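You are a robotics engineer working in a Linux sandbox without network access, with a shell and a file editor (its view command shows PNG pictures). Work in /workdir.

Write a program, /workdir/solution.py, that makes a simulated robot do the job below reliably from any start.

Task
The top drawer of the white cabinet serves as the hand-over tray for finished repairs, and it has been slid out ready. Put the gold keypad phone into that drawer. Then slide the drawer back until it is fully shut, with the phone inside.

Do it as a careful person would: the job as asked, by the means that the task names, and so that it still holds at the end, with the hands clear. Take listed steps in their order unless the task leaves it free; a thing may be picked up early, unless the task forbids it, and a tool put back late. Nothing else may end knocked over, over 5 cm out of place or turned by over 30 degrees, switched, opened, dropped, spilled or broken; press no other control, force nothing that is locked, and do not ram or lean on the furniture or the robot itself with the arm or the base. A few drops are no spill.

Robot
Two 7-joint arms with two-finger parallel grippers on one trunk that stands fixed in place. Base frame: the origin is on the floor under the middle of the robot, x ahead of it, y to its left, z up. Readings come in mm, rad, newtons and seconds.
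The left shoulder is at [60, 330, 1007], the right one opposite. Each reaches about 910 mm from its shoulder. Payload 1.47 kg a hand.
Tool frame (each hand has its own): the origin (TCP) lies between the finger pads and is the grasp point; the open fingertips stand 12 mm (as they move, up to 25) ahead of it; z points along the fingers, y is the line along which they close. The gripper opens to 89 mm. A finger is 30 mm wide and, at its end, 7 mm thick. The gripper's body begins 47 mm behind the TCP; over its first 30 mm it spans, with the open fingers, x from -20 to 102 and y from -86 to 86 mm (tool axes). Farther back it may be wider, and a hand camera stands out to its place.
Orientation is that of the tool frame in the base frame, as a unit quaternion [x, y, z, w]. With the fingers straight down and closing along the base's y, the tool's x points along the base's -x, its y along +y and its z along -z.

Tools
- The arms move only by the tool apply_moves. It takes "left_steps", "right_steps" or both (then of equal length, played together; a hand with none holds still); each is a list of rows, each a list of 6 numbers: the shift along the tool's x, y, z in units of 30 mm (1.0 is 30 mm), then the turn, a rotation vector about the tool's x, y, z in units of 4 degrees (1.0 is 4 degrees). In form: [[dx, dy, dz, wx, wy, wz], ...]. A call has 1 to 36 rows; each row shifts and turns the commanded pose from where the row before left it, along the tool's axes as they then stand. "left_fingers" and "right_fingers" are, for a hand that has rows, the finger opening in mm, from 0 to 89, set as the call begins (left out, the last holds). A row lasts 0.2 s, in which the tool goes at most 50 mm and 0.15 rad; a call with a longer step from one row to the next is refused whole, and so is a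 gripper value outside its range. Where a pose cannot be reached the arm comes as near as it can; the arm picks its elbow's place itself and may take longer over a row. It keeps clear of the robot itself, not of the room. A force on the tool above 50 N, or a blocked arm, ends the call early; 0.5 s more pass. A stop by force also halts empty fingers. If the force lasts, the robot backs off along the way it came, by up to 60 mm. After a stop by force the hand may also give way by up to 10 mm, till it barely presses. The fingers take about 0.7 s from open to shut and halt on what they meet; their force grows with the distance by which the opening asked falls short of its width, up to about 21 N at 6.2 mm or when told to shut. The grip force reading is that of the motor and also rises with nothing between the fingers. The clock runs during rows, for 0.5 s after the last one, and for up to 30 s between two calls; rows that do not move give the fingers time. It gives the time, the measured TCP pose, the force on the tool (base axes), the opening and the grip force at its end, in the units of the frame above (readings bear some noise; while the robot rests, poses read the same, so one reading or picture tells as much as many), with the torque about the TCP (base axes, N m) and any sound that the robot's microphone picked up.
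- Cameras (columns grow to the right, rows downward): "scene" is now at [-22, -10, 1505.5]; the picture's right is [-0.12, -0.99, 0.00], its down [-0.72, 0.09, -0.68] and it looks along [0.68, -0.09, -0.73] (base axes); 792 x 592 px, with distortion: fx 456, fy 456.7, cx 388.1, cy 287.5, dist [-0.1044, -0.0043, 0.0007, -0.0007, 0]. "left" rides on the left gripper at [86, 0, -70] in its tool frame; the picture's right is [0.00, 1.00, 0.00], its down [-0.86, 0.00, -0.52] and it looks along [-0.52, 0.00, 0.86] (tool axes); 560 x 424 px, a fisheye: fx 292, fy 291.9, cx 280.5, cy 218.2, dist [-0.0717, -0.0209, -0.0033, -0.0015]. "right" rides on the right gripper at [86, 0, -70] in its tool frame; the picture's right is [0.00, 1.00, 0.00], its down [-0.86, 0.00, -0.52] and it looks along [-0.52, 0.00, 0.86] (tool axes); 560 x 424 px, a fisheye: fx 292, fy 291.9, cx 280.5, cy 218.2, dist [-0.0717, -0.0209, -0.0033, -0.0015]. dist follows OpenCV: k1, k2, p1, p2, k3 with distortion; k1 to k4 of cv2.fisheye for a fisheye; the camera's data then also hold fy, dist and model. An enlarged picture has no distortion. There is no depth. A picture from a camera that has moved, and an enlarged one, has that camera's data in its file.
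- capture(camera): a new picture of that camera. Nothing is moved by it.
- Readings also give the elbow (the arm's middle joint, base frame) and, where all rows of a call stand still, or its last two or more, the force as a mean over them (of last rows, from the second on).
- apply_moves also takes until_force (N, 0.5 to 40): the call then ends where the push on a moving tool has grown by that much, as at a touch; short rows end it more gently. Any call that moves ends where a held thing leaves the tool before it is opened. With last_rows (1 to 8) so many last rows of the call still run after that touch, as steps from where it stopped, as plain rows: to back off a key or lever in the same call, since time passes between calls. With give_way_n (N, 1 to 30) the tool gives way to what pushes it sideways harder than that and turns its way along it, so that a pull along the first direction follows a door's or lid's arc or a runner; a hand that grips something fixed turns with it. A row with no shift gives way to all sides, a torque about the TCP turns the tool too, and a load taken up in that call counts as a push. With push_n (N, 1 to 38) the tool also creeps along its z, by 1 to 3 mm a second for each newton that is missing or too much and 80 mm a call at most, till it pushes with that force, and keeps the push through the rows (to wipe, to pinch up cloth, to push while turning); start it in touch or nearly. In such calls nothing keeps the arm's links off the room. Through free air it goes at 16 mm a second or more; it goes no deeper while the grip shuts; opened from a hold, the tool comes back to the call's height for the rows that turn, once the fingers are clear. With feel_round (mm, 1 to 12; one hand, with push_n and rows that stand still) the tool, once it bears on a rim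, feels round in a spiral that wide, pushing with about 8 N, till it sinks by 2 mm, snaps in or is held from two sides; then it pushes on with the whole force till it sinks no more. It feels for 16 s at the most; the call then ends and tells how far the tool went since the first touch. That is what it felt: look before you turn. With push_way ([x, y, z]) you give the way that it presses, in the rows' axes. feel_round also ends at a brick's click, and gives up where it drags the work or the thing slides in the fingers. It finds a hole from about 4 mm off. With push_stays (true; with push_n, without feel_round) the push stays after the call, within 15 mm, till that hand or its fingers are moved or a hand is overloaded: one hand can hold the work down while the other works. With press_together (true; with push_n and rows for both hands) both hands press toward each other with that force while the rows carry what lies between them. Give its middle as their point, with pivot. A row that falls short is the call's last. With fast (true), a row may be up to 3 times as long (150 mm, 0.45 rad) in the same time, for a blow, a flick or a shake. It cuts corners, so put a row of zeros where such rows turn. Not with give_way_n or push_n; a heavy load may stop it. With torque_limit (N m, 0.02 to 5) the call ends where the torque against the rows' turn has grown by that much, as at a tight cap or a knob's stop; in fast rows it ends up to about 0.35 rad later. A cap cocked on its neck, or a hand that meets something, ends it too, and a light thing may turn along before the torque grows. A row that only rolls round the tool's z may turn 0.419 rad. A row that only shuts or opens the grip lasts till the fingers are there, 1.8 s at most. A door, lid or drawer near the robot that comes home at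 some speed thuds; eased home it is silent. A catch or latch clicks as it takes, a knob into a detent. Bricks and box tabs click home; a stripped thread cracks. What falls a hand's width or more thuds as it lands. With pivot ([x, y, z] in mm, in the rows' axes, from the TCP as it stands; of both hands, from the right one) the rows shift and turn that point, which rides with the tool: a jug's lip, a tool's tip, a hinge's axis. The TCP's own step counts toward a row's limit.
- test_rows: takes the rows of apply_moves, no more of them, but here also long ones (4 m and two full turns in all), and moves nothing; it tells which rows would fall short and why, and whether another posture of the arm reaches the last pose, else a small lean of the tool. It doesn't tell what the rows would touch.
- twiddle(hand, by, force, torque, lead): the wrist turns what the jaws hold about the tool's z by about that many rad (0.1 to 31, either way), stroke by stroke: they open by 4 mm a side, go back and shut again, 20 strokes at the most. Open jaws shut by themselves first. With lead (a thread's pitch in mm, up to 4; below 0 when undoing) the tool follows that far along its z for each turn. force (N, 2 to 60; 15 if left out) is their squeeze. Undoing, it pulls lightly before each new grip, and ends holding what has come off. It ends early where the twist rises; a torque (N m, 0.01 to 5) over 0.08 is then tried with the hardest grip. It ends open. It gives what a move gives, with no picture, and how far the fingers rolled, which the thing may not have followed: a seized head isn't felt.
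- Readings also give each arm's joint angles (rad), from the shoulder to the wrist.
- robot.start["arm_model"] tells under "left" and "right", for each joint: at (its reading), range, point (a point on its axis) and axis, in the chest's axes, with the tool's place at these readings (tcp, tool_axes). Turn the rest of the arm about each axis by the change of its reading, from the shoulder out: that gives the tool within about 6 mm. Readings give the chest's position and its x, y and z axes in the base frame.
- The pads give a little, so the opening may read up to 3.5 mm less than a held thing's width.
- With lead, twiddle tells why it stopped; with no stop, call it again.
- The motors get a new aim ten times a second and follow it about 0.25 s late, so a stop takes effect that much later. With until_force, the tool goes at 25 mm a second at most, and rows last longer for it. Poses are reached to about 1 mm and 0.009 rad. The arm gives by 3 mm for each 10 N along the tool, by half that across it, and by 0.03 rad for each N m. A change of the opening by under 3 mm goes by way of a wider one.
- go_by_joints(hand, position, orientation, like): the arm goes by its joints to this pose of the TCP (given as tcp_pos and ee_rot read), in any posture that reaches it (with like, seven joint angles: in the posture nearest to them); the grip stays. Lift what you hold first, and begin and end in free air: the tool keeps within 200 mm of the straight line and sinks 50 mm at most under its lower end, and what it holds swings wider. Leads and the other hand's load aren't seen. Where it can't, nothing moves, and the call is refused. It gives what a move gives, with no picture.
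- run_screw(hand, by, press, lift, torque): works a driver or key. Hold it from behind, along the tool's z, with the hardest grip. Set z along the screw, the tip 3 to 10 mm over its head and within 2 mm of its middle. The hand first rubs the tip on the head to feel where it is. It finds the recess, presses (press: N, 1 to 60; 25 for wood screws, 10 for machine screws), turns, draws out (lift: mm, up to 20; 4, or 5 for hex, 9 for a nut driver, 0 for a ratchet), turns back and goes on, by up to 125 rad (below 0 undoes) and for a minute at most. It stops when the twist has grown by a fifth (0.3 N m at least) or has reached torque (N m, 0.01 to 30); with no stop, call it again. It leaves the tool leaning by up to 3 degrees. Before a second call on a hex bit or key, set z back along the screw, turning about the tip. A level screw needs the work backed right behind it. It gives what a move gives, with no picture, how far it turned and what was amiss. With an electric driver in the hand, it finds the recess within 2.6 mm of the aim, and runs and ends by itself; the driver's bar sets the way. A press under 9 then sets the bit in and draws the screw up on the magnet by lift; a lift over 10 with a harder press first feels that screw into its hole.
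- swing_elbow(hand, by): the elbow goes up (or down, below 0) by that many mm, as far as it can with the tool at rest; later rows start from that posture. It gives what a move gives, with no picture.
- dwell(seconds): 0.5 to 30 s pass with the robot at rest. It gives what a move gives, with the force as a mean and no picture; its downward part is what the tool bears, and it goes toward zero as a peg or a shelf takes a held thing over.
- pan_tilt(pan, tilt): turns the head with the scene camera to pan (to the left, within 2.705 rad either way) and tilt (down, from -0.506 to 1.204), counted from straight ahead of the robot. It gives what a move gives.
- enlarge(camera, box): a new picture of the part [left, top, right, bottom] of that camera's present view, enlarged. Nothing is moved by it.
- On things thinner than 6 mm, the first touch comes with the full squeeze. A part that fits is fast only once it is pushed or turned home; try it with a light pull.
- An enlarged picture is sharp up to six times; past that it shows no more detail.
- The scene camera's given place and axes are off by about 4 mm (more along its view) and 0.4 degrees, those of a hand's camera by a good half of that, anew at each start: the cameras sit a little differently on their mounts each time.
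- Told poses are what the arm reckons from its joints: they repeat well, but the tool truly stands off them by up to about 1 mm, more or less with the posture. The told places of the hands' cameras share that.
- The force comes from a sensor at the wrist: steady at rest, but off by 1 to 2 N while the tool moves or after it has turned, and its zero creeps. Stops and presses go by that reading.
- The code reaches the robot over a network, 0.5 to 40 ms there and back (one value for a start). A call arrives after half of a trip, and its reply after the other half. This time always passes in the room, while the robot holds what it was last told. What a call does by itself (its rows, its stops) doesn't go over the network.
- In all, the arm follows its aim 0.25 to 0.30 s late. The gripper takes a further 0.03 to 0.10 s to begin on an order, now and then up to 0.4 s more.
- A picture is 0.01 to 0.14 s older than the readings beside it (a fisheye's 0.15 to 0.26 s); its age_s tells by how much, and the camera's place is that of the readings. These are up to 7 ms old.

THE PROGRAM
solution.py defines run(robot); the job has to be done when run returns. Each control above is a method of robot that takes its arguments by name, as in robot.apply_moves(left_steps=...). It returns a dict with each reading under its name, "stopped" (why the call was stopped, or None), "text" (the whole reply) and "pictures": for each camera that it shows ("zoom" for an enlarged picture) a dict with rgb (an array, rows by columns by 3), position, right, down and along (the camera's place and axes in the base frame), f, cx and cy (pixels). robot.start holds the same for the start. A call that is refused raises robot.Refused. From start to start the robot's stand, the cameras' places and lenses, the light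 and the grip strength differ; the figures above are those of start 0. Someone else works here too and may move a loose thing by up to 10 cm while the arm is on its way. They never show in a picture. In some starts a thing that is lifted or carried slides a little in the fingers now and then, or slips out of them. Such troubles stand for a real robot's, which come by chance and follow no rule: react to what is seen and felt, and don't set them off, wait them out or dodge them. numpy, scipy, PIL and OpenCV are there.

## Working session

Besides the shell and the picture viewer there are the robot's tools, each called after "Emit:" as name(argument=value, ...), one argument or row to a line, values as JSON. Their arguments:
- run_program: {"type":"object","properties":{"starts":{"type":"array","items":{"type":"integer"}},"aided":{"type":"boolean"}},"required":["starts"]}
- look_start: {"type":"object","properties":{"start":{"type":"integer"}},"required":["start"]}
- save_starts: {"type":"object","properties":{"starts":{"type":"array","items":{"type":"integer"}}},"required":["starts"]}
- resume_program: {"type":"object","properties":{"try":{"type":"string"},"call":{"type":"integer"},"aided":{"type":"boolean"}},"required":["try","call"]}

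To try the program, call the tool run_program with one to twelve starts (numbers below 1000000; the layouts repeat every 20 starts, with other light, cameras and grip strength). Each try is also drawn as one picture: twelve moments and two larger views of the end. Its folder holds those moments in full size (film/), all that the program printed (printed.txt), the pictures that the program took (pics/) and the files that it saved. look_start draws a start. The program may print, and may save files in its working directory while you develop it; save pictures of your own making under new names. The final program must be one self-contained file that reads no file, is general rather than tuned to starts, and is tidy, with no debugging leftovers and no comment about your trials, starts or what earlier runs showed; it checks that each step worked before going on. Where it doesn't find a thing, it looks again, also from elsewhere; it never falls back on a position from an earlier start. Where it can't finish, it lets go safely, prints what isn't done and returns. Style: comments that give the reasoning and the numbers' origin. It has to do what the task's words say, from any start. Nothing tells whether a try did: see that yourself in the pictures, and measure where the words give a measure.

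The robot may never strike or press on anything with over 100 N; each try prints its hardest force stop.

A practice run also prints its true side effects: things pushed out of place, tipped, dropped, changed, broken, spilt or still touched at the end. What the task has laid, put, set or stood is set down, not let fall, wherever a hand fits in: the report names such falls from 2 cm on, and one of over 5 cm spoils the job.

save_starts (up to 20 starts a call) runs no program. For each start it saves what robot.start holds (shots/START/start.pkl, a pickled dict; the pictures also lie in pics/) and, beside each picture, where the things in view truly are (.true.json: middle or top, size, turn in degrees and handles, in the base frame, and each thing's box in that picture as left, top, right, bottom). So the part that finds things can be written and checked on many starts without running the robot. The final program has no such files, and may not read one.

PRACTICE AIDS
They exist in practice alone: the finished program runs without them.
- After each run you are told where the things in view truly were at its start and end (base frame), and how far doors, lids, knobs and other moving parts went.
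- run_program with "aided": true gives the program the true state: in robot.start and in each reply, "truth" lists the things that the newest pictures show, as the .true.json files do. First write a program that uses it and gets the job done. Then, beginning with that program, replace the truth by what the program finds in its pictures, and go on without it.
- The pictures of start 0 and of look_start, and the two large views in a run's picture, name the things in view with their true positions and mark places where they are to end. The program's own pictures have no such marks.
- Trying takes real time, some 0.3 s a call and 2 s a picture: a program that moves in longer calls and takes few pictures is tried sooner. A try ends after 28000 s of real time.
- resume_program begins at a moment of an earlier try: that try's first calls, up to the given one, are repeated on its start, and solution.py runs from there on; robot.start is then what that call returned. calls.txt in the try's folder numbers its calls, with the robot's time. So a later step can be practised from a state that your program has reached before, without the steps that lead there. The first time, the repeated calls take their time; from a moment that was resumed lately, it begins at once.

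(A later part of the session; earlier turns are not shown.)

Emit:
run_program(
  starts=[50,51,52,53,54,55,56,57,58,59],
)

```text
start 50: the program ran to its end; ended at 97 s after 60 calls; force stops 0; side effects: none; picture: runs/023_start50/film.png
truly, at the start (base frame, mm): gold keypad phone middle [738.0, 60.0, 876.0], turned -90.0 degrees; top spares cabinet drawer inside top [686.0, 90.0, 728.0], turned -90.0 degrees; top spares cabinet drawer middle [622.0, 90.0, 744.0], slid to 200.0 (shut 0.0, open 445.0); parcel scale tare button middle [664.0, 225.0, 889.0], slid to -0.0 (shut 0.0, open 2.0); nylon pry stick middle [526.0, 210.0, 731.0], turned -82.0 degrees; marker pen middle [600.0, 210.0, 737.0], turned -85.0 degrees; parcel scale middle [750.0, 280.0, 879.0], turned -90.0 degrees; yellow dead cell tub middle [710.0, -125.0, 900.0], turned -90.0 degrees; insulating tape middle [550.0, -70.0, 738.0], turned -90.0 degrees
truly, at the end (base frame, mm): gold keypad phone middle [759.0, 44.0, 734.0], turned -137.0 degrees; top spares cabinet drawer middle [822.0, 90.0, 744.0], slid to 0.0 (shut 0.0, open 445.0); phone hash key middle [715.0, 71.0, 740.0], slid to -0.0 (shut 0.0, open 1.0); phone nine key middle [722.0, 64.0, 740.0], slid to -0.0 (shut 0.0, open 1.0); phone six key middle [728.0, 57.0, 740.0], slid to -0.0 (shut 0.0, open 1.0); phone zero key middle [726.0, 81.0, 740.0], slid to -0.0 (shut 0.0, open 1.0); phone three key middle [734.0, 50.0, 740.0], slid to -0.0 (shut 0.0, open 1.0); phone eight key middle [732.0, 74.0, 740.0], slid to -0.0 (shut 0.0, open 1.0); phone end key middle [743.0, 41.0, 740.0], slid to -0.0 (shut 0.0, open 1.0); phone five key middle [739.0, 67.0, 740.0], slid to -0.0 (shut 0.0, open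 1.0); phone star key middle [737.0, 91.0, 740.0], slid to -0.0 (shut 0.0, open 1.0); phone two key middle [745.0, 60.0, 740.0], slid to -0.0 (shut 0.0, open 1.0); phone seven key middle [743.0, 84.0, 740.0], slid to -0.0 (shut 0.0, open 1.0); yellow dead cell tub middle [710.0, -125.0, 900.0], turned -90.0 degrees; phone ok key middle [753.0, 51.0, 740.0], slid to -0.0 (shut 0.0, open 1.0); phone four key middle [749.0, 77.0, 740.0], slid to -0.0 (shut 0.0, open 1.0)
truly, parts that move: top spares cabinet drawer slides from 0 (shut) to 445 (open) mm: 200 at the start, -0 to 200 on the way, 0 at the end; parcel scale tare button slides from 0 (shut) to 2 (open) mm: -0 at the start, -0 to -0 on the way, -0 at the end; phone zero key slides from 0 (shut) to 1 (open) mm: -0 at the start, -0 to -0 on the way, -0 at the end; phone hash key slides from 0 (shut) to 1 (open) mm: -0 at the start, -0 to -0 on the way, -0 at the end; phone star key slides from 0 (shut) to 1 (open) mm: -0 at the start, -0 to -0 on the way, -0 at the end; phone eight key slides from 0 (shut) to 1 (open) mm: -0 at the start, -0 to -0 on the way, -0 at the end; phone nine key slides from 0 (shut) to 1 (open) mm: -0 at the start, -0 to -0 on the way, -0 at the end; phone seven key slides from 0 (shut) to 1 (open) mm: -0 at the start, -0 to -0 on the way, -0 at the end
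The phone lies in the top drawer, and the drawer is shut.

start 51: the program ran to its end; ended at 101 s after 60 calls; force stops 0; side effects: none; picture: runs/023_start51/film.png
truly, at the start (base frame, mm): gold keypad phone middle [738.0, 10.0, 876.0], turned -90.0 degrees; top spares cabinet drawer inside top [686.0, 40.0, 728.0], turned -90.0 degrees; top spares cabinet drawer middle [622.0, 40.0, 744.0], slid to 200.0 (shut 0.0, open 445.0); parcel scale tare button middle [664.0, 175.0, 889.0], slid to -0.0 (shut 0.0, open 2.0); yellow dead cell tub middle [710.0, -175.0, 900.0], turned -90.0 degrees; insulating tape middle [550.0, -120.0, 738.0], turned -90.0 degrees; nylon pry stick middle [526.0, 160.0, 731.0], turned -82.0 degrees; parcel scale middle [750.0, 230.0, 879.0], turned -90.0 degrees
truly, at the end (base frame, mm): gold keypad phone middle [760.0, -6.0, 734.0], turned -137.0 degrees; top spares cabinet drawer middle [822.0, 40.0, 744.0], slid to -0.0 (shut 0.0, open 445.0); phone hash key middle [716.0, 20.0, 740.0], slid to -0.0 (shut 0.0, open 1.0); phone nine key middle [722.0, 13.0, 740.0], slid to -0.0 (shut 0.0, open 1.0); phone six key middle [728.0, 6.0, 740.0], slid to -0.0 (shut 0.0, open 1.0); phone zero key middle [726.0, 30.0, 740.0], slid to -0.0 (shut 0.0, open 1.0); phone three key middle [735.0, 0.0, 740.0], slid to -0.0 (shut 0.0, open 1.0); phone eight key middle [733.0, 23.0, 740.0], slid to -0.0 (shut 0.0, open 1.0); phone five key middle [739.0, 16.0, 740.0], slid to -0.0 (shut 0.0, open 1.0); phone end key middle [743.0, -10.0, 740.0], slid to -0.0 (shut 0.0, open 1.0); phone star key middle [737.0, 40.0, 740.0], slid to -0.0 (shut 0.0, open 1.0); phone two key middle [745.0, 10.0, 740.0], slid to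 -0.0 (shut 0.0, open 1.0); phone seven key middle [743.0, 33.0, 740.0], slid to -0.0 (shut 0.0, open 1.0); phone four key middle [750.0, 26.0, 740.0], slid to -0.0 (shut 0.0, open 1.0); phone ok key middle [754.0, 0.0, 740.0], slid to -0.0 (shut 0.0, open 1.0); parcel scale tare button middle [664.0, 175.0, 889.0], slid to -0.0 (shut 0.0, open 2.0)
truly, parts that move: top spares cabinet drawer slides from 0 (shut) to 445 (open) mm: 200 at the start, -0 to 200 on the way, -0 at the end; parcel scale tare button slides from 0 (shut) to 2 (open) mm: -0 at the start, -0 to -0 on the way, -0 at the end; phone zero key slides from 0 (shut) to 1 (open) mm: -0 at the start, -0 to -0 on the way, -0 at the end; phone hash key slides from 0 (shut) to 1 (open) mm: -0 at the start, -0 to -0 on the way, -0 at the end; phone star key slides from 0 (shut) to 1 (open) mm: -0 at the start, -0 to -0 on the way, -0 at the end; phone eight key slides from 0 (shut) to 1 (open) mm: -0 at the start, -0 to -0 on the way, -0 at the end; phone nine key slides from 0 (shut) to 1 (open) mm: -0 at the start, -0 to -0 on the way, -0 at the end; phone seven key slides from 0 (shut) to 1 (open) mm: -0 at the start, -0 to -0 on the way, -0 at the end
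The phone lies in the top drawer, and the drawer is shut.

start 52: the program ran to its end; ended at 97 s after 60 calls; force stops 0; side effects: none; picture: runs/023_start52/film.png
truly, at the start (base frame, mm): gold keypad phone middle [738.0, 60.0, 876.0], turned -90.0 degrees; top spares cabinet drawer inside top [686.0, 90.0, 728.0], turned -90.0 degrees; top spares cabinet drawer middle [622.0, 90.0, 744.0], slid to 200.0 (shut 0.0, open 445.0); yellow dead cell tub middle [710.0, -125.0, 900.0], turned -90.0 degrees; phone hash key middle [689.0, 45.0, 882.0], slid to -0.0 (shut 0.0, open 1.0); phone end key middle [729.0, 45.0, 882.0], slid to -0.0 (shut 0.0, open 1.0); phone ok key middle [729.0, 60.0, 882.0], slid to -0.0 (shut 0.0, open 1.0); phone call key middle [729.0, 74.0, 882.0], slid to -0.0 (shut 0.0, open 1.0); insulating tape middle [550.0, -70.0, 738.0], turned -90.0 degrees; parcel scale tare button middle [664.0, 225.0, 889.0], slid to -0.0 (shut 0.0, open 2.0)
truly, at the end (base frame, mm): gold keypad phone middle [761.0, 47.0, 734.0], turned -137.0 degrees; top spares cabinet drawer middle [822.0, 90.0, 744.0], slid to -0.0 (shut 0.0, open 445.0); phone hash key middle [717.0, 72.0, 740.0], slid to -0.0 (shut 0.0, open 1.0); phone nine key middle [723.0, 66.0, 740.0], slid to -0.0 (shut 0.0, open 1.0); phone six key middle [729.0, 59.0, 740.0], slid to -0.0 (shut 0.0, open 1.0); phone zero key middle [727.0, 82.0, 740.0], slid to -0.0 (shut 0.0, open 1.0); phone three key middle [736.0, 52.0, 740.0], slid to -0.0 (shut 0.0, open 1.0); phone eight key middle [734.0, 76.0, 740.0], slid to -0.0 (shut 0.0, open 1.0); phone end key middle [744.0, 43.0, 740.0], slid to -0.0 (shut 0.0, open 1.0); phone five key middle [740.0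, 69.0, 740.0], slid to -0.0 (shut 0.0, open 1.0); phone star key middle [738.0, 92.0, 740.0], slid to -0.0 (shut 0.0, open 1.0); phone two key middle [746.0, 62.0, 740.0], slid to -0.0 (shut 0.0, open 1.0); phone seven key middle [744.0, 86.0, 740.0], slid to -0.0 (shut 0.0, open 1.0); yellow dead cell tub middle [710.0, -125.0, 900.0], turned -90.0 degrees; phone ok key middle [755.0, 53.0, 740.0], slid to -0.0 (shut 0.0, open 1.0); phone four key middle [751.0, 79.0, 740.0], slid to -0.0 (shut 0.0, open 1.0)
truly, parts that move: top spares cabinet drawer slides from 0 (shut) to 445 (open) mm: 200 at the start, -0 to 200 on the way, -0 at the end; phone hash key slides from 0 (shut) to 1 (open) mm: -0 at the start, -0 to -0 on the way, -0 at the end; phone end key slides from 0 (shut) to 1 (open) mm: -0 at the start, -0 to -0 on the way, -0 at the end; phone ok key slides from 0 (shut) to 1 (open) mm: -0 at the start, -0 to -0 on the way, -0 at the end; phone call key slides from 0 (shut) to 1 (open) mm: -0 at the start, -0 to -0 on the way, -0 at the end; parcel scale tare button slides from 0 (shut) to 2 (open) mm: -0 at the start, -0 to -0 on the way, -0 at the end; phone zero key slides from 0 (shut) to 1 (open) mm: -0 at the start, -0 to -0 on the way, -0 at the end; phone star key slides from 0 (shut) to 1 (open) mm: -0 at the start, -0 to -0 on the way, -0 at the end
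The phone lies in the top drawer, and the drawer is shut.

start 53: the program ran to its end; ended at 100 s after 60 calls; force stops 0; side effects: none; picture: runs/023_start53/film.png
truly, at the start (base frame, mm): gold keypad phone middle [738.0, -40.0, 876.0], turned -90.0 degrees; top spares cabinet drawer inside top [686.0, -10.0, 728.0], turned -90.0 degrees; top spares cabinet drawer middle [622.0, -10.0, 744.0], slid to 200.0 (shut 0.0, open 445.0); parcel scale tare button middle [664.0, 125.0, 889.0], slid to -0.0 (shut 0.0, open 2.0); nylon pry stick middle [526.0, 110.0, 731.0], turned -82.0 degrees; yellow dead cell tub middle [710.0, -225.0, 900.0], turned -90.0 degrees; insulating tape middle [550.0, -170.0, 738.0], turned -90.0 degrees; marker pen middle [600.0, 110.0, 737.0], turned -85.0 degrees; parcel scale middle [750.0, 180.0, 879.0], turned -90.0 degrees
truly, at the end (base frame, mm): gold keypad phone middle [760.0, -39.0, 734.0], turned -42.0 degrees; top spares cabinet drawer middle [822.0, -10.0, 744.0], slid to -0.0 (shut 0.0, open 445.0); parcel scale tare button middle [664.0, 125.0, 889.0], slid to -0.0 (shut 0.0, open 2.0); phone star key middle [716.0, -65.0, 740.0], slid to -0.0 (shut 0.0, open 1.0); phone seven key middle [722.0, -58.0, 740.0], slid to -0.0 (shut 0.0, open 1.0); phone four key middle [728.0, -52.0, 740.0], slid to -0.0 (shut 0.0, open 1.0); phone one key middle [734.0, -45.0, 740.0], slid to -0.0 (shut 0.0, open 1.0); phone zero key middle [726.0, -75.0, 740.0], slid to -0.0 (shut 0.0, open 1.0); nylon pry stick middle [726.0, 110.0, 731.0], turned -82.0 degrees; phone eight key middle [733.0, -68.0, 740.0], slid to -0.0 (shut 0.0, open 1.0); phone call key middle [743.0, -36.0, 740.0], slid to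 -0.0 (shut 0.0, open 1.0); phone five key middle [739.0, -61.0, 740.0], slid to -0.0 (shut 0.0, open 1.0); phone two key middle [745.0, -55.0, 740.0], slid to -0.0 (shut 0.0, open 1.0); phone hash key middle [737.0, -85.0, 740.0], slid to -0.0 (shut 0.0, open 1.0); phone nine key middle [743.0, -78.0, 740.0], slid to -0.0 (shut 0.0, open 1.0); phone ok key middle [754.0, -45.0, 740.0], slid to -0.0 (shut 0.0, open 1.0)
truly, parts that move: top spares cabinet drawer slides from 0 (shut) to 445 (open) mm: 200 at the start, -0 to 200 on the way, -0 at the end; parcel scale tare button slides from 0 (shut) to 2 (open) mm: -0 at the start, -0 to -0 on the way, -0 at the end; phone hash key slides from 0 (shut) to 1 (open) mm: -0 at the start, -0 to -0 on the way, -0 at the end; phone zero key slides from 0 (shut) to 1 (open) mm: -0 at the start, -0 to -0 on the way, -0 at the end; phone star key slides from 0 (shut) to 1 (open) mm: -0 at the start, -0 to -0 on the way, -0 at the end; phone nine key slides from 0 (shut) to 1 (open) mm: -0 at the start, -0 to -0 on the way, -0 at the end; phone eight key slides from 0 (shut) to 1 (open) mm: -0 at the start, -0 to -0 on the way, -0 at the end; phone seven key slides from 0 (shut) to 1 (open) mm: -0 at the start, -0 to -0 on the way, -0 at the end
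The phone lies in the top drawer, and the drawer is shut.

start 54: the program ran to its end; ended at 95 s after 60 calls; force stops 0; side effects: none; picture: runs/023_start54/film.png
truly, at the start (base frame, mm): gold keypad phone middle [738.0, 60.0, 876.0], turned -90.0 degrees; top spares cabinet drawer inside top [686.0, 90.0, 728.0], turned -90.0 degrees; top spares cabinet drawer middle [622.0, 90.0, 744.0], slid to 200.0 (shut 0.0, open 445.0); yellow dead cell tub middle [710.0, -125.0, 900.0], turned -90.0 degrees; parcel scale tare button middle [664.0, 225.0, 889.0], slid to -0.0 (shut 0.0, open 2.0); insulating tape middle [550.0, -70.0, 738.0], turned -90.0 degrees; phone end key middle [729.0, 45.0, 882.0], slid to -0.0 (shut 0.0, open 1.0); nylon pry stick middle [526.0, 210.0, 731.0], turned -82.0 degrees; phone ok key middle [729.0, 60.0, 882.0], slid to -0.0 (shut 0.0, open 1.0); phone call key middle [729.0, 75.0, 882.0], slid to -0.0 (shut 0.0, open 1.0); marker pen middle [600.0, 210.0, 737.0], turned -85.0 degrees; parcel scale middle [750.0, 280.0, 879.0], turned -90.0 degrees; blue screen cloth middle [443.0, -442.0, 761.0], its own corners [[348.0, -355.0, 761.0], [355.0, -532.0, 761.0], [532.0, -526.0, 761.0], [526.0, -349.0, 761.0]], 100% lying open
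truly, at the end (base frame, mm): gold keypad phone middle [761.0, 44.0, 734.0], turned -139.0 degrees; top spares cabinet drawer middle [822.0, 90.0, 744.0], slid to -0.0 (shut 0.0, open 445.0); phone hash key middle [718.0, 72.0, 740.0], slid to -0.0 (shut 0.0, open 1.0); phone nine key middle [724.0, 65.0, 740.0], slid to -0.0 (shut 0.0, open 1.0); phone six key middle [730.0, 58.0, 740.0], slid to -0.0 (shut 0.0, open 1.0); phone zero key middle [729.0, 81.0, 740.0], slid to -0.0 (shut 0.0, open 1.0); phone three key middle [736.0, 51.0, 740.0], slid to -0.0 (shut 0.0, open 1.0); phone eight key middle [735.0, 74.0, 740.0], slid to -0.0 (shut 0.0, open 1.0); phone end key middle [744.0, 42.0, 740.0], slid to -0.0 (shut 0.0, open 1.0); phone five key middle [741.0, 68.0, 740.0], slid to -0.0 (shut 0.0, open 1.0); phone two key middle [747.0, 61.0, 740.0], slid to -0.0 (shut 0.0, open 1.0); phone star key middle [740.0, 91.0, 740.0], slid to -0.0 (shut 0.0, open 1.0); phone seven key middle [746.0, 84.0, 740.0], slid to -0.0 (shut 0.0, open 1.0); yellow dead cell tub middle [710.0, -125.0, 900.0], turned -90.0 degrees; phone ok key middle [755.0, 51.0, 740.0], slid to -0.0 (shut 0.0, open 1.0); phone four key middle [752.0, 77.0, 740.0], slid to -0.0 (shut 0.0, open 1.0)
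truly, parts that move: top spares cabinet drawer slides from 0 (shut) to 445 (open) mm: 200 at the start, -0 to 200 on the way, -0 at the end; parcel scale tare button slides from 0 (shut) to 2 (open) mm: -0 at the start, -0 to -0 on the way, -0 at the end; phone end key slides from 0 (shut) to 1 (open) mm: -0 at the start, -0 to -0 on the way, -0 at the end; phone ok key slides from 0 (shut) to 1 (open) mm: -0 at the start, -0 to -0 on the way, -0 at the end; phone call key slides from 0 (shut) to 1 (open) mm: -0 at the start, -0 to -0 on the way, -0 at the end; phone zero key slides from 0 (shut) to 1 (open) mm: -0 at the start, -0 to -0 on the way, -0 at the end; phone star key slides from 0 (shut) to 1 (open) mm: -0 at the start, -0 to -0 on the way, -0 at the end; phone hash key slides from 0 (shut) to 1 (open) mm: -0 at the start, -0 to -0 on the way, -0 at the end
The phone lies in the top drawer, and the drawer is shut.

start 55: the program ran to its end; ended at 100 s after 61 calls; force stops 0; side effects: none; picture: runs/023_start55/film.png
truly, at the start (base frame, mm): gold keypad phone middle [738.0, -40.0, 876.0], turned -90.0 degrees; top spares cabinet drawer inside top [686.0, -10.0, 728.0], turned -90.0 degrees; top spares cabinet drawer middle [622.0, -10.0, 744.0], slid to 200.0 (shut 0.0, open 445.0); parcel scale tare button middle [664.0, 125.0, 889.0], slid to -0.0 (shut 0.0, open 2.0); yellow dead cell tub middle [710.0, -225.0, 900.0], turned -90.0 degrees
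truly, at the end (base frame, mm): gold keypad phone middle [761.0, -41.0, 734.0], turned -42.0 degrees; top spares cabinet drawer middle [822.0, -10.0, 744.0], slid to -0.0 (shut 0.0, open 445.0); parcel scale tare button middle [664.0, 125.0, 889.0], slid to -0.0 (shut 0.0, open 2.0); phone star key middle [717.0, -68.0, 740.0], slid to -0.0 (shut 0.0, open 1.0); phone seven key middle [724.0, -61.0, 740.0], slid to -0.0 (shut 0.0, open 1.0); phone four key middle [730.0, -54.0, 740.0], slid to -0.0 (shut 0.0, open 1.0); nylon pry stick middle [726.0, 110.0, 731.0], turned -82.0 degrees; phone one key middle [736.0, -48.0, 740.0], slid to -0.0 (shut 0.0, open 1.0); phone zero key middle [728.0, -78.0, 740.0], slid to -0.0 (shut 0.0, open 1.0); phone eight key middle [734.0, -71.0, 740.0], slid to -0.0 (shut 0.0, open 1.0); phone call key middle [744.0, -38.0, 740.0], slid to -0.0 (shut 0.0, open 1.0); phone five key middle [741.0, -64.0, 740.0], slid to -0.0 (shut 0.0, open 1.0); phone two key middle [747.0, -57.0, 740.0], slid to -0.0 (shut 0.0, open 1.0); phone hash key middle [739.0, -88.0, 740.0], slid to -0.0 (shut 0.0, open 1.0); phone ok key middle [755.0, -48.0, 740.0], slid to -0.0 (shut 0.0, open 1.0); phone nine key middle [745.0, -81.0, 740.0], slid to -0.0 (shut 0.0, open 1.0)
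truly, parts that move: top spares cabinet drawer slides from 0 (shut) to 445 (open) mm: 200 at the start, -0 to 200 on the way, -0 at the end; parcel scale tare button slides from 0 (shut) to 2 (open) mm: -0 at the start, -0 to -0 on the way, -0 at the end; phone zero key slides from 0 (shut) to 1 (open) mm: -0 at the start, -0 to -0 on the way, -0 at the end; phone star key slides from 0 (shut) to 1 (open) mm: -0 at the start, -0 to -0 on the way, -0 at the end; phone hash key slides from 0 (shut) to 1 (open) mm: -0 at the start, -0 to -0 on the way, -0 at the end; phone eight key slides from 0 (shut) to 1 (open) mm: -0 at the start, -0 to -0 on the way, -0 at the end; phone seven key slides from 0 (shut) to 1 (open) mm: -0 at the start, -0 to -0 on the way, -0 at the end; phone nine key slides from 0 (shut) to 1 (open) mm: -0 at the start, -0 to -0 on the way, -0 at the end
The phone lies in the top drawer, and the drawer is shut.

start 56: the program ran to its end; ended at 145 s after 99 calls; force stops 0; side effects: none; picture: runs/023_start56/film.png
truly, at the start (base frame, mm): gold keypad phone middle [738.0, 60.0, 876.0], turned -90.0 degrees; top spares cabinet drawer inside top [686.0, 90.0, 728.0], turned -90.0 degrees; top spares cabinet drawer middle [622.0, 90.0, 744.0], slid to 200.0 (shut 0.0, open 445.0); parcel scale tare button middle [664.0, 225.0, 889.0], slid to -0.0 (shut 0.0, open 2.0); yellow dead cell tub middle [710.0, -125.0, 900.0], turned -90.0 degrees; insulating tape middle [550.0, -70.0, 738.0], turned -90.0 degrees; nylon pry stick middle [526.0, 210.0, 731.0], turned -82.0 degrees; phone end key middle [729.0, 45.0, 882.0], slid to -0.0 (shut 0.0, open 1.0); phone ok key middle [729.0, 60.0, 882.0], slid to -0.0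 (shut 0.0, open 1.0); phone call key middle [729.0, 74.0, 882.0], slid to -0.0 (shut 0.0, open 1.0); parcel scale middle [750.0, 280.0, 879.0], turned -90.0 degrees; marker pen middle [600.0, 210.0, 737.0], turned -85.0 degrees
truly, at the end (base frame, mm): gold keypad phone middle [761.0, 44.0, 734.0], turned -138.0 degrees; top spares cabinet drawer middle [822.0, 90.0, 744.0], slid to -0.0 (shut 0.0, open 445.0); phone hash key middle [718.0, 71.0, 740.0], slid to -0.0 (shut 0.0, open 1.0); phone nine key middle [724.0, 64.0, 740.0], slid to -0.0 (shut 0.0, open 1.0); phone six key middle [730.0, 57.0, 740.0], slid to -0.0 (shut 0.0, open 1.0); phone zero key middle [728.0, 80.0, 740.0], slid to -0.0 (shut 0.0, open 1.0); phone three key middle [736.0, 50.0, 740.0], slid to -0.0 (shut 0.0, open 1.0); phone eight key middle [735.0, 74.0, 740.0], slid to -0.0 (shut 0.0, open 1.0); phone end key middle [744.0, 41.0, 740.0], slid to -0.0 (shut 0.0, open 1.0); phone five key middle [741.0, 67.0, 740.0], slid to -0.0 (shut 0.0, open 1.0); phone star key middle [739.0, 90.0, 740.0], slid to -0.0 (shut 0.0, open 1.0); phone two key middle [747.0, 60.0, 740.0], slid to -0.0 (shut 0.0, open 1.0); phone seven key middle [745.0, 83.0, 740.0], slid to -0.0 (shut 0.0, open 1.0); yellow dead cell tub middle [710.0, -125.0, 900.0], turned -90.0 degrees; phone ok key middle [755.0, 51.0, 740.0], slid to -0.0 (shut 0.0, open 1.0); phone four key middle [752.0, 76.0, 740.0], slid to -0.0 (shut 0.0, open 1.0)
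truly, parts that move: top spares cabinet drawer slides from 0 (shut) to 445 (open) mm: 200 at the start, -0 to 200 on the way, -0 at the end; parcel scale tare button slides from 0 (shut) to 2 (open) mm: -0 at the start, -0 to -0 on the way, -0 at the end; phone end key slides from 0 (shut) to 1 (open) mm: -0 at the start, -0 to -0 on the way, -0 at the end; phone ok key slides from 0 (shut) to 1 (open) mm: -0 at the start, -0 to -0 on the way, -0 at the end; phone call key slides from 0 (shut) to 1 (open) mm: -0 at the start, -0 to -0 on the way, -0 at the end; phone zero key slides from 0 (shut) to 1 (open) mm: -0 at the start, -0 to -0 on the way, -0 at the end; phone star key slides from 0 (shut) to 1 (open) mm: -0 at the start, -0 to -0 on the way, -0 at the end; phone hash key slides from 0 (shut) to 1 (open) mm: -0 at the start, -0 to -0 on the way, -0 at the end
Looking for the phone again: the phone has slipped.
Looking for the phone again: the phone has slipped.
The phone lies in the top drawer, and the drawer is shut.

start 57: the program ran to its end; ended at 97 s after 60 calls; force stops 0; side effects: none; picture: runs/023_start57/film.png
truly, at the start (base frame, mm): gold keypad phone middle [738.0, 10.0, 876.0], turned -90.0 degrees; top spares cabinet drawer inside top [686.0, 40.0, 728.0], turned -90.0 degrees; top spares cabinet drawer middle [622.0, 40.0, 744.0], slid to 200.0 (shut 0.0, open 445.0); parcel scale tare button middle [664.0, 175.0, 889.0], slid to -0.0 (shut 0.0, open 2.0); nylon pry stick middle [526.0, 160.0, 731.0], turned -82.0 degrees; marker pen middle [600.0, 160.0, 737.0], turned -85.0 degrees; parcel scale middle [750.0, 230.0, 879.0], turned -90.0 degrees; phone call key middle [729.0, 24.0, 882.0], slid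 to -0.0 (shut 0.0, open 1.0); yellow dead cell tub middle [710.0, -175.0, 900.0], turned -90.0 degrees; phone ok key middle [729.0, 10.0, 882.0], slid to -0.0 (shut 0.0, open 1.0); insulating tape middle [550.0, -120.0, 738.0], turned -90.0 degrees
truly, at the end (base frame, mm): gold keypad phone middle [760.0, -4.0, 734.0], turned -138.0 degrees; top spares cabinet drawer middle [822.0, 40.0, 744.0], slid to -0.0 (shut 0.0, open 445.0); phone hash key middle [716.0, 23.0, 740.0], slid to -0.0 (shut 0.0, open 1.0); phone nine key middle [722.0, 16.0, 740.0], slid to -0.0 (shut 0.0, open 1.0); phone six key middle [728.0, 9.0, 740.0], slid to -0.0 (shut 0.0, open 1.0); phone zero key middle [727.0, 33.0, 740.0], slid to -0.0 (shut 0.0, open 1.0); phone three key middle [734.0, 3.0, 740.0], slid to -0.0 (shut 0.0, open 1.0); phone eight key middle [733.0, 26.0, 740.0], slid to -0.0 (shut 0.0, open 1.0); phone five key middle [739.0, 19.0, 740.0], slid to -0.0 (shut 0.0, open 1.0); phone end key middle [743.0, -7.0, 740.0], slid to -0.0 (shut 0.0, open 1.0); phone star key middle [738.0, 43.0, 740.0], slid to -0.0 (shut 0.0, open 1.0); phone two key middle [745.0, 12.0, 740.0], slid to -0.0 (shut 0.0, open 1.0); phone seven key middle [744.0, 36.0, 740.0], slid to -0.0 (shut 0.0, open 1.0); phone four key middle [750.0, 29.0, 740.0], slid to -0.0 (shut 0.0, open 1.0); phone ok key middle [754.0, 3.0, 740.0], slid to -0.0 (shut 0.0, open 1.0); parcel scale tare button middle [664.0, 175.0, 889.0], slid to -0.0 (shut 0.0, open 2.0)
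truly, parts that move: top spares cabinet drawer slides from 0 (shut) to 445 (open) mm: 200 at the start, -0 to 200 on the way, -0 at the end; parcel scale tare button slides from 0 (shut) to 2 (open) mm: -0 at the start, -0 to -0 on the way, -0 at the end; phone call key slides from 0 (shut) to 1 (open) mm: -0 at the start, -0 to -0 on the way, -0 at the end; phone ok key slides from 0 (shut) to 1 (open) mm: -0 at the start, -0 to -0 on the way, -0 at the end; phone zero key slides from 0 (shut) to 1 (open) mm: -0 at the start, -0 to -0 on the way, -0 at the end; phone star key slides from 0 (shut) to 1 (open) mm: -0 at the start, -0 to -0 on the way, -0 at the end; phone hash key slides from 0 (shut) to 1 (open) mm: -0 at the start, -0 to -0 on the way, -0 at the end; phone eight key slides from 0 (shut) to 1 (open) mm: -0 at the start, -0 to -0 on the way, -0 at the end
The phone lies in the top drawer, and the drawer is shut.

start 58: the program ran to its end; ended at 101 s after 60 calls; force stops 0; side effects: none; picture: runs/023_start58/film.png
truly, at the start (base frame, mm): gold keypad phone middle [738.0, 10.0, 876.0], turned -90.0 degrees; top spares cabinet drawer inside top [686.0, 40.0, 728.0], turned -90.0 degrees; top spares cabinet drawer middle [622.0, 40.0, 744.0], slid to 200.0 (shut 0.0, open 445.0); parcel scale tare button middle [664.0, 175.0, 889.0], slid to -0.0 (shut 0.0, open 2.0); nylon pry stick middle [526.0, 160.0, 731.0], turned -82.0 degrees; yellow dead cell tub middle [710.0, -175.0, 900.0], turned -90.0 degrees; parcel scale middle [750.0, 230.0, 879.0], turned -90.0 degrees; insulating tape middle [550.0, -120.0, 738.0], turned -90.0 degrees; marker pen middle [600.0, 160.0, 737.0], turned -85.0 degrees
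truly, at the end (base frame, mm): gold keypad phone middle [760.0, -4.0, 734.0], turned -137.0 degrees; top spares cabinet drawer middle [822.0, 40.0, 744.0], slid to -0.0 (shut 0.0, open 445.0); phone hash key middle [716.0, 21.0, 740.0], slid to -0.0 (shut 0.0, open 1.0); phone nine key middle [722.0, 15.0, 740.0], slid to -0.0 (shut 0.0, open 1.0); phone six key middle [728.0, 8.0, 740.0], slid to -0.0 (shut 0.0, open 1.0); phone zero key middle [727.0, 31.0, 740.0], slid to -0.0 (shut 0.0, open 1.0); phone three key middle [735.0, 1.0, 740.0], slid to -0.0 (shut 0.0, open 1.0); phone eight key middle [733.0, 25.0, 740.0], slid to -0.0 (shut 0.0, open 1.0); phone five key middle [739.0, 18.0, 740.0], slid to -0.0 (shut 0.0, open 1.0); phone end key middle [743.0, -8.0, 740.0], slid to -0.0 (shut 0.0, open 1.0); phone star key middle [737.0, 41.0, 740.0], slid to -0.0 (shut 0.0, open 1.0); phone two key middle [745.0, 11.0, 740.0], slid to -0.0 (shut 0.0, open 1.0); phone seven key middle [743.0, 35.0, 740.0], slid to -0.0 (shut 0.0, open 1.0); phone four key middle [750.0, 28.0, 740.0], slid to -0.0 (shut 0.0, open 1.0); phone ok key middle [754.0, 2.0, 740.0], slid to -0.0 (shut 0.0, open 1.0); parcel scale tare button middle [664.0, 175.0, 889.0], slid to -0.0 (shut 0.0, open 2.0)
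truly, parts that move: top spares cabinet drawer slides from 0 (shut) to 445 (open) mm: 200 at the start, -0 to 200 on the way, -0 at the end; parcel scale tare button slides from 0 (shut) to 2 (open) mm: -0 at the start, -0 to -0 on the way, -0 at the end; phone zero key slides from 0 (shut) to 1 (open) mm: -0 at the start, -0 to -0 on the way, -0 at the end; phone hash key slides from 0 (shut) to 1 (open) mm: -0 at the start, -0 to -0 on the way, -0 at the end; phone star key slides from 0 (shut) to 1 (open) mm: -0 at the start, -0 to -0 on the way, -0 at the end; phone eight key slides from 0 (shut) to 1 (open) mm: -0 at the start, -0 to -0 on the way, -0 at the end; phone nine key slides from 0 (shut) to 1 (open) mm: -0 at the start, -0 to -0 on the way, -0 at the end; phone seven key slides from 0 (shut) to 1 (open) mm: -0 at the start, -0 to -0 on the way, -0 at the end
The phone lies in the top drawer, and the drawer is shut.

start 59: the program ran to its end; ended at 100 s after 61 calls; force stops 0; side effects: none; picture: runs/023_start59/film.png
truly, at the start (base frame, mm): gold keypad phone middle [738.0, 10.0, 876.0], turned -90.0 degrees; top spares cabinet drawer inside top [686.0, 40.0, 728.0], turned -90.0 degrees; top spares cabinet drawer middle [622.0, 40.0, 744.0], slid to 200.0 (shut 0.0, open 445.0); yellow dead cell tub middle [710.0, -175.0, 900.0], turned -90.0 degrees; parcel scale tare button middle [664.0, 175.0, 889.0], slid to -0.0 (shut 0.0, open 2.0); insulating tape middle [550.0, -120.0, 738.0], turned -90.0 degrees; phone end key middle [729.0, -5.0, 882.0], slid to -0.0 (shut 0.0, open 1.0); phone ok key middle [729.0, 10.0, 882.0], slid to -0.0 (shut 0.0, open 1.0); phone call key middle [729.0, 24.0, 882.0],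 slid to -0.0 (shut 0.0, open 1.0); nylon pry stick middle [526.0, 160.0, 731.0], turned -82.0 degrees; parcel scale middle [750.0, 230.0, 879.0], turned -90.0 degrees; marker pen middle [600.0, 160.0, 737.0], turned -85.0 degrees
truly, at the end (base frame, mm): gold keypad phone middle [761.0, -5.0, 734.0], turned -138.0 degrees; top spares cabinet drawer middle [822.0, 40.0, 744.0], slid to -0.0 (shut 0.0, open 445.0); phone hash key middle [717.0, 22.0, 740.0], slid to -0.0 (shut 0.0, open 1.0); phone nine key middle [723.0, 15.0, 740.0], slid to -0.0 (shut 0.0, open 1.0); phone six key middle [730.0, 8.0, 740.0], slid to -0.0 (shut 0.0, open 1.0); phone zero key middle [728.0, 31.0, 740.0], slid to -0.0 (shut 0.0, open 1.0); phone three key middle [736.0, 1.0, 740.0], slid to -0.0 (shut 0.0, open 1.0); phone eight key middle [734.0, 25.0, 740.0], slid to -0.0 (shut 0.0, open 1.0); phone five key middle [740.0, 18.0, 740.0], slid to -0.0 (shut 0.0, open 1.0); phone end key middle [744.0, -8.0, 740.0], slid to -0.0 (shut 0.0, open 1.0); phone star key middle [739.0, 41.0, 740.0], slid to -0.0 (shut 0.0, open 1.0); phone two key middle [747.0, 11.0, 740.0], slid to -0.0 (shut 0.0, open 1.0); phone seven key middle [745.0, 34.0, 740.0], slid to -0.0 (shut 0.0, open 1.0); phone four key middle [751.0, 27.0, 740.0], slid to -0.0 (shut 0.0, open 1.0); phone ok key middle [755.0, 2.0, 740.0], slid to -0.0 (shut 0.0, open 1.0); parcel scale tare button middle [664.0, 175.0, 889.0], slid to -0.0 (shut 0.0, open 2.0)
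truly, parts that move: top spares cabinet drawer slides from 0 (shut) to 445 (open) mm: 200 at the start, -0 to 200 on the way, -0 at the end; parcel scale tare button slides from 0 (shut) to 2 (open) mm: -0 at the start, -0 to -0 on the way, -0 at the end; phone end key slides from 0 (shut) to 1 (open) mm: -0 at the start, -0 to -0 on the way, -0 at the end; phone ok key slides from 0 (shut) to 1 (open) mm: -0 at the start, -0 to -0 on the way, -0 at the end; phone call key slides from 0 (shut) to 1 (open) mm: -0 at the start, -0 to -0 on the way, -0 at the end; phone zero key slides from 0 (shut) to 1 (open) mm: -0 at the start, -0 to -0 on the way, -0 at the end; phone star key slides from 0 (shut) to 1 (open) mm: -0 at the start, -0 to -0 on the way, -0 at the end; phone hash key slides from 0 (shut) to 1 (open) mm: -0 at the start, -0 to -0 on the way, -0 at the end
The phone lies in the top drawer, and the drawer is shut.
```

View /workdir/runs/023_start56/film.png

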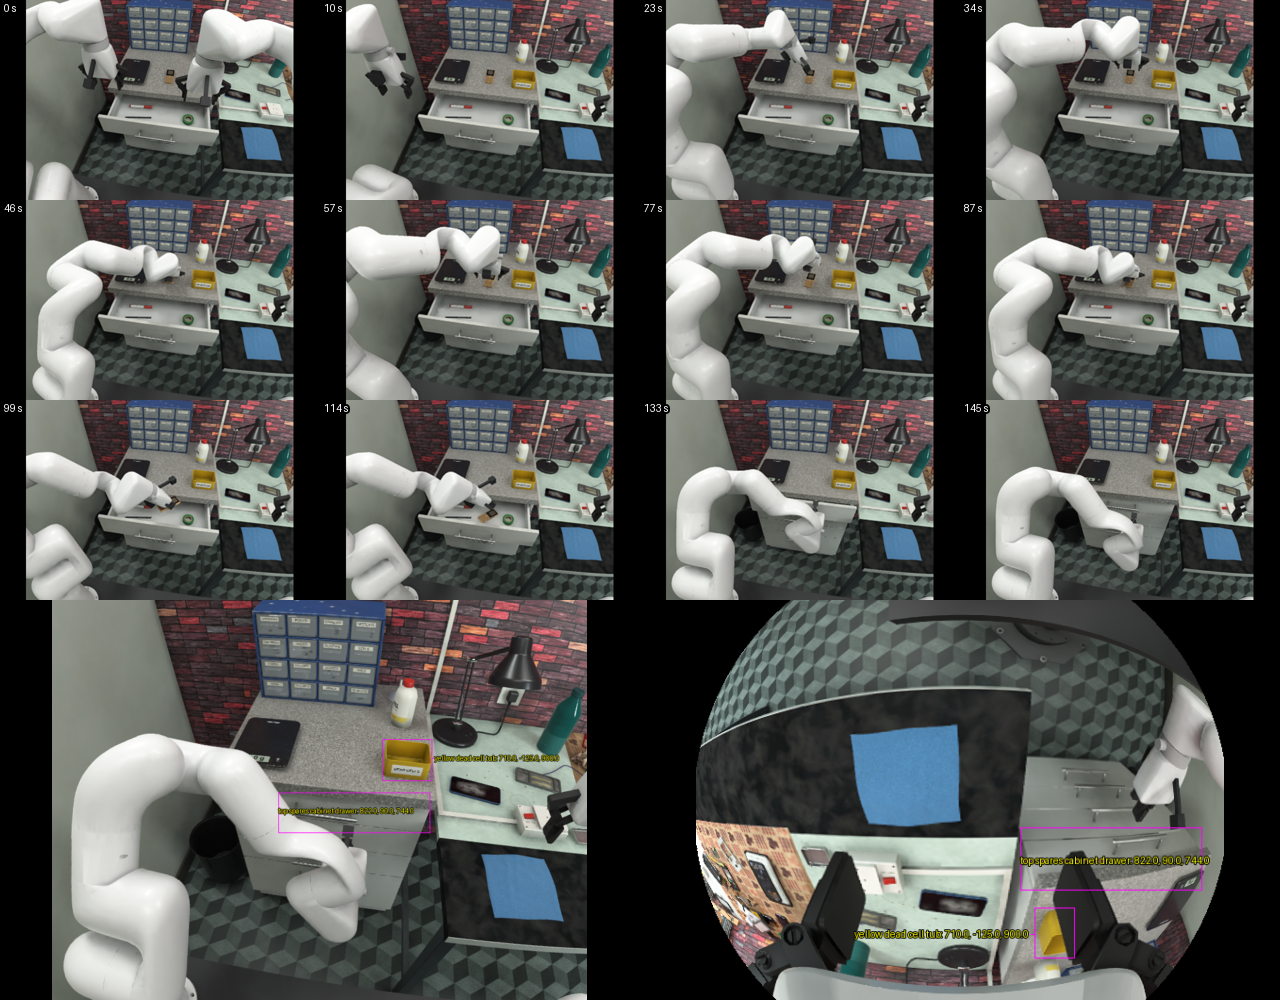

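```bash
cd /workdir && cmp solution.py runs/023_start59/solution.py && cmp solution.py runs/020_start40/solution.py && echo same; grep -nE "truth|open\(|pickle|imwrite|\.save|np\.load|start [0-9]|trial|debug|TODO" solution.py; grep -n "print(" solution.py; sed -n 330,640p solution.py
```

```text
same
1111:                    self.draw_into_the_open(grip, phone, space)
1167:    def draw_into_the_open(self, grip, phone, space):
1114:                print(f"Looking for the phone again: {trouble}.")
1312:        print("The phone lies in the top drawer, and the drawer is shut.")
1314:            print("Not done: the phone was not set down; it fell into the drawer.")
1317:        print(f"Not done: {undone}the drawer is not shut ({trouble}).")
1322:            print(f"The hand could not be taken clear ({stuck}).")
            if weights.sum() < 2.5 or weights[::3].max() < 0.5:
                return None
            # With one end and half the sides hidden, the damping leaves the turn as it was.
            weighted, damping = np.transpose(ties) * weights, np.diag([0.01, 0.01, 100, 300])
            change = np.linalg.solve(weighted @ ties + damping, weighted @ moves)
            centre = centre + change[0] * u + change[1] * v
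            scale, yaw = scale + change[2], yaw + np.degrees(change[3])
        misfit = np.abs(ties @ change - moves)
        # A hidden stretch speaks neither for nor against the fit.
        score = np.nan_to_num(clearness * np.exp(-(misfit / 4) ** 2), nan=0.7).mean()
        return Phone(centre, yaw, self.base, scale, score) if score > 0.75 else None

    def fit_round(self, spot):
        """The phone of which this gold patch is the keypad or the whole back, or None."""
        middle, sides, angle = cv2.minAreaRect(spot.astype(np.float32))
        phones = []
        # One of the patch's sides is an end of the phone, or its middle, where the screen begins.
        for quarter in range(4):
            yaw, scale = angle + 90 * quarter, sides[1 - quarter % 2] / PHONE_WIDTH
            u = level_axes(yaw)[0]
            near, far = (middle + s * u * sides[quarter % 2] / 2 for s in (-1, 1))
            from_end = near + u * (self.side_in_sight(near, -u) + scale * PHONE_LENGTH / 2)
            phones += [self.fit(centre, yaw, scale) for centre in (from_end, far)]
        return best_of(phones)


def best_of(phones):
    return max(filter(None, phones), key=lambda phone: phone.score, default=None)


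def outlines(picture, base, centre, half):
    """Whatever has the phone's outline, of any size, within half of centre."""
    return filter(None, (Outline(picture, base, spot.mean(axis=0)).fit_round(spot)
                         for test in (is_gold, is_rimmed)
                         for spot in gold_spots(picture, base, centre, half, test)[:4]))


def find_phone(picture, base, centre, half):
    """The phone, lying on a surface of known height, or None."""
    return best_of(phone for phone in outlines(picture, base, centre, half)
                   if abs(phone.scale - 1) < 0.1)


def find_phone_at_any_height(picture, centre, guess):
    """The phone, with the height of what it lies on told by how large it looks, or None."""
    phone = best_of(phone for phone in outlines(picture, guess, centre, 150)
                    if 0.7 < phone.scale < 1.4)
    if phone is None:
        return None
    eye = picture["position"]
    top = eye + (at_height(phone.xy, guess + PHONE_THICK) - eye) / phone.scale
    return Phone(top[:2], phone.yaw, top[2] - PHONE_THICK)


# ---------------------------------------------------------------- the cabinet

@dataclass
class Cabinet:
    """Measures in the cabinet's own axes: u the way the drawer shuts, v to the left."""
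    yaw: float
    top: float        # height of the worktop
    edge: float       # u of the worktop's front edge
    face: float       # u of the outer face of the drawer's front panel
    right: float      # v of the panel's ends
    left: float

    def place(self, u, v, z):
        return at_height(np.array([u, v]) @ level_axes(self.yaw), z)

    def local(self, points):
        return np.asarray(points)[..., :2] @ level_axes(self.yaw).T

    def slid(self, pose, u):
        """That pose, shifted along the runners to u."""
        return pose[0] + self.place(u - self.local(pose[0])[0], 0.0, 0.0), pose[1]

    @property
    def middle(self):
        return (self.left + self.right) / 2

    @property
    def rim(self):
        return self.top - RIM_DROP

    @property
    def floor(self):
        return self.rim - FLOOR_DROP


def speckle(grid, picture, z):
    """The fine pattern of a view, clipped so that a few strong edges do not outweigh it."""
    rgb, seen = grid.view(picture, z)
    grey = np.log(rgb.mean(-1) + 20.0)
    return np.clip(blur(grey, 1.0) - blur(grey, 4.0), -0.04, 0.04) * (blur(seen, 4.0) > 0.98)


def likeness(a, b):
    both = (a != 0) & (b != 0)
    return float(a[both] @ b[both] / (np.linalg.norm(a[both]) * np.linalg.norm(b[both]) + 1e-9))


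def worktop_height(first, second, phone):
    """The height at which the stone's speckle round the phone agrees in two views, or None."""
    grid = square(phone.xy, 120)
    heights = np.arange(phone.base - 60, phone.base + 60, 2.0)
    agreement = np.array([likeness(speckle(grid, first, z), speckle(grid, second, z))
                          for z in heights])
    return peak(agreement, heights) if agreement.max() > 0.3 else None


def camera_error(first, second, turn, top):
    """The level error of the camera's told place in the first of two views, or None.

    Between them the hand has turned about the vertical.  The error turns with the
    hand while the worktop stays, so the speckle seems to shift by their difference.
    """
    grid, margin = square(first["position"], 70), 12
    a, b = speckle(grid, first, top), speckle(grid, second, top)
    match = cv2.matchTemplate(b, a[margin:-margin, margin:-margin], cv2.TM_CCORR_NORMED)
    if match.max() < 0.3:
        return None
    row, column = np.unravel_index(np.argmax(match), match.shape)
    shifts = np.arange(-margin, margin + 1.0)
    shift = peak(match[:, column], shifts), peak(match[row], shifts)
    return np.linalg.solve(level_axes(turn).T - np.eye(2), shift)


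def row_quantiles(values, seen, share):
    """For each row that is seen over more than 60 mm, the value that this share lies below."""
    ranked, counts = np.sort(np.where(seen, values, np.nan), axis=1), seen.sum(axis=1)
    quantiles = ranked[np.arange(len(counts)), (share * counts).astype(int)]
    return np.where(counts > 60, quantiles, np.nan)


def brightening(grid, picture, z):
    """Steps of brightness along u; only edges that run right across the raster count."""
    rgb, seen = grid.view(picture, z)
    rows = row_quantiles(rgb.mean(-1), seen, 0.5)
    return np.nan_to_num(ndimage.gaussian_filter1d(rows, 1.2, order=1))


def cabinet_yaw(picture, z):
    """The direction across which the cabinet's long level edges look sharpest."""
    def sharpness(yaw):
        return np.sum(brightening(Grid(picture["position"], yaw, (-150, 150), (-180, 180)),
                                  picture, z) ** 2)

    rough = max(np.arange(-30.0, 31.0, 2.0), key=sharpness)
    yaws = rough + np.arange(-2.0, 2.1, 0.5)
    return peak([sharpness(yaw) for yaw in yaws], yaws)


def strip_under(picture, yaw):
    """A raster under the camera, in the cabinet's axes and narrower than the cabinet."""
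    u, v = picture["position"][:2] @ level_axes(yaw).T
    return Grid((0, 0), yaw, (u - 260, u + 200), (v - 200, v + 200))


def worktop_edge(picture, yaw, top):
    """u where the smooth drawer gives way to speckled stone, or None."""
    grid = strip_under(picture, yaw)
    rgb, seen = grid.view(picture, top)
    grey = blur(np.log(rgb.mean(-1) + 20.0), 0.8)
    # A second difference over 4 mm answers to the speckle, and not to shading.  Things
    # in the drawer answer too, but only in places, and the stone goes on for long.
    ripple = np.abs(2 * grey - np.roll(grey, 4, axis=1) - np.roll(grey, -4, axis=1))
    rough = row_quantiles(ndimage.median_filter(ripple, size=(1, 25)), seen, 0.35)
    windows = np.lib.stride_tricks.sliding_window_view(rough, 73)
    before, after = windows[:, :12].mean(axis=1), windows[:, 13:].reshape(-1, 5, 12).mean(axis=2)
    rise = np.nan_to_num(after[:, 0] - before) * (after.min(axis=1) > 1.5 * before + 0.005)
    return peak(rise, grid.u[12:]) if rise.max() > 0.012 else None


def panel_face(picture, yaw, rim, edge):
    """u of the outer face of the drawer's front panel, or None.

    From above, the panel's top is a bright strip with the dark room floor before it.
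    """
    grid = strip_under(picture, yaw)
    steps = brightening(grid, picture, rim)
    inner = np.interp(grid.u + PANEL_THICK, grid.u, -steps)
    strip = np.sqrt(np.maximum(steps, 0) * np.maximum(inner, 1)) * (grid.u < edge - 60)
    return peak(strip, grid.u) if strip.max() > 3 else None


def panel_ends(picture, yaw, face, rim):
    """v of the panel's right and left end: as far as its top outshines what lies before it."""
    eye_v = picture["position"][:2] @ level_axes(yaw)[1]
    grid = Grid((0, 0), yaw, (face - 20, face + 13.5), (eye_v - 500, eye_v + 500))
    rgb, seen = grid.view(picture, rim)
    grey = blur(rgb.mean(-1), 1.0)
    before, strip = grey[:16].min(axis=0), grey[-8:].mean(axis=0)
    middle = len(strip) // 2
    bright = (strip > 1.15 * before) & (strip > 0.6 * strip[middle]) & seen[-1]
    runs, _ = ndimage.label(ndimage.binary_closing(bright, np.ones(15)))
    run = grid.v[runs == runs[middle]]
    return (run[0], run[-1]) if runs[middle] and len(run) > 300 else None


def measure_cabinet(pictures, top):
    """The cabinet, from over the worktop's edge, the drawer and its panel; or None."""
    rim = top - RIM_DROP
    yaw = cabinet_yaw(pictures[2], rim)
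    edge = worktop_edge(pictures[0], yaw, top)
    # Only from nearly above does the worktop's front side not blur its edge.
    if edge is None or abs(edge - pictures[0]["position"][:2] @ level_axes(yaw)[0]) > 60:
        return None
    faces = [panel_face(picture, yaw, rim, edge) for picture in pictures[1:]]
    # Two views agree on the panel's place only if it is as high as the top drawer's.
    if None in faces or np.ptp(faces) > 5:
        return None
    ends = [panel_ends(picture, yaw, face, rim) for picture, face in zip(pictures[1:], faces)]
    ends = np.array([pair for pair in ends if pair])
    if not len(ends):
        return None
    # Something bright farther down may seem to lengthen the panel, but not in both views.
    return Cabinet(yaw, top, edge, faces[1], ends[:, 0].max(), ends[:, 1].min())


def phone_on_worktop(picture, cabinet):
    phone = find_phone(picture, cabinet.top, picture["position"], 300)
    return phone if phone and cabinet.local(phone.xy)[0] > cabinet.edge - 5 else None


def phone_in_drawer(picture, cabinet):
    """Whether the phone's gold shows between the drawer's walls, however it may lie there."""
    eye_u, eye_z = cabinet.local(picture["position"])[0], picture["position"][2]
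    centre = cabinet.place(cabinet.edge, cabinet.middle, 0.0)
    for spot in gold_spots(picture, cabinet.floor, centre, 280):
        u, v = cabinet.local(spot.mean(axis=0))
        # The line of sight has to pass before the worktop's edge, or the gold lies on top.
        passing = np.interp(cabinet.top, (cabinet.floor + PHONE_THICK, eye_z), (u, eye_u))
        if (u > cabinet.face + PANEL_THICK and passing < cabinet.edge
                and cabinet.right + SIDE_INSET < v < cabinet.left - SIDE_INSET):
            return True
    return False


class FreeSpace:
    """Distance to the nearest thing on a level surface; below 0 within a thing."""

    def __init__(self, grid, taken):
        self.grid = grid
        self.distance = (ndimage.distance_transform_edt(~taken)
                         - ndimage.distance_transform_edt(taken))
        if not taken.any():
            self.distance[:] = 1000.0

    def clearance(self, xy, outside):
        return self.grid.sample(self.distance, np.atleast_2d(xy), outside).min()


def drawer_space(pictures, cabinet):
    """Free floor in the drawer; a hidden cell counts as the nearest one that was seen."""
    # The raster keeps 15 mm off the walls, whose shading would pass for things.
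    grid = Grid((0, 0), cabinet.yaw,
                (cabinet.face + PANEL_THICK + WALL_THICK + 15, cabinet.edge + 35),
                (cabinet.right + SIDE_INSET + 15, cabinet.left - SIDE_INSET - 15))
    known, taken = np.zeros((2,) + grid.xy.shape[:2], bool)
    for picture in pictures:
        rgb, seen = grid.view(picture, cabinet.floor + 5)
        eye_u, eye_z = cabinet.local(picture["position"])[0], picture["position"][2]

        def sight_line(z):
            return (eye_u + (grid.u - eye_u) * (eye_z - z) / (eye_z - cabinet.floor - 5))[:, None]

        seen &= sight_line(cabinet.rim) > cabinet.face + PANEL_THICK + 6
        seen &= np.maximum(sight_line(cabinet.top),
                           sight_line(cabinet.top - WORKTOP_THICK)) < cabinet.edge - 6
        if seen.sum() < 3000:
            continue
        red, yellow, light = tints(blur(rgb, 1.2), seen)
        # Shadows are soft; even a white thing has edges that stand out from its surroundings.
        surroundings = blur(light * seen, 5.0) / np.maximum(blur(seen, 5.0), 1e-3)
        thing = (np.hypot(red, yellow) > 0.15) | (light < 0.35) | (light < 0.92 * surroundings)
        taken |= opened(thing & seen, 3)
        known |= seen
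    if known.mean() < 0.4:
        raise Trouble("the drawer's floor could not be seen")
    nearest = ndimage.distance_transform_edt(~known, return_distances=False, return_indices=True)
    return FreeSpace(grid, taken[tuple(nearest)])


def worktop_space(picture, phone, cabinet):
    """Free worktop round the phone: whatever is coloured or dark stands on it."""
    grid = square(phone.xy, 230)
    rgb, seen = grid.view(picture, cabinet.top)
    red, yellow, light = tints(blur(rgb, 1.5), seen)
    # On the worktop's level the phone's top looks shifted away from the camera.
    eye = picture["position"]
    on_top = eye[:2] + (grid.xy - eye[:2]) * (1 - PHONE_THICK / (eye[2] - cabinet.top))
    itself = np.maximum(*(rectangle_depth(xy, phone.xy, phone.yaw, PHONE_LENGTH, PHONE_WIDTH)
                          for xy in (grid.xy, on_top))) > -4
    thing = (np.hypot(red, yellow) > 0.25) | (light < 0.42)
    on_worktop = cabinet.local(grid.xy)[..., 0] > cabinet.edge + 5
    return FreeSpace(grid, opened(thing & seen & on_worktop & ~itself, 9))


# ---------------------------------------------------------------- planning

def wrapped(angle):
    return (angle + 180.0) % 360.0 - 180.0


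def within_reach(shoulder, pose):
    """Whether the wrist joint comes within the arm's 649 mm, with some bend to spare.

    By the arm's model it lies 247 mm behind the TCP and 76 mm off the tool's axis.
    """
    tcp, axes = pose
    reach = tcp - 247.0 * axes[:, 2] - shoulder
```

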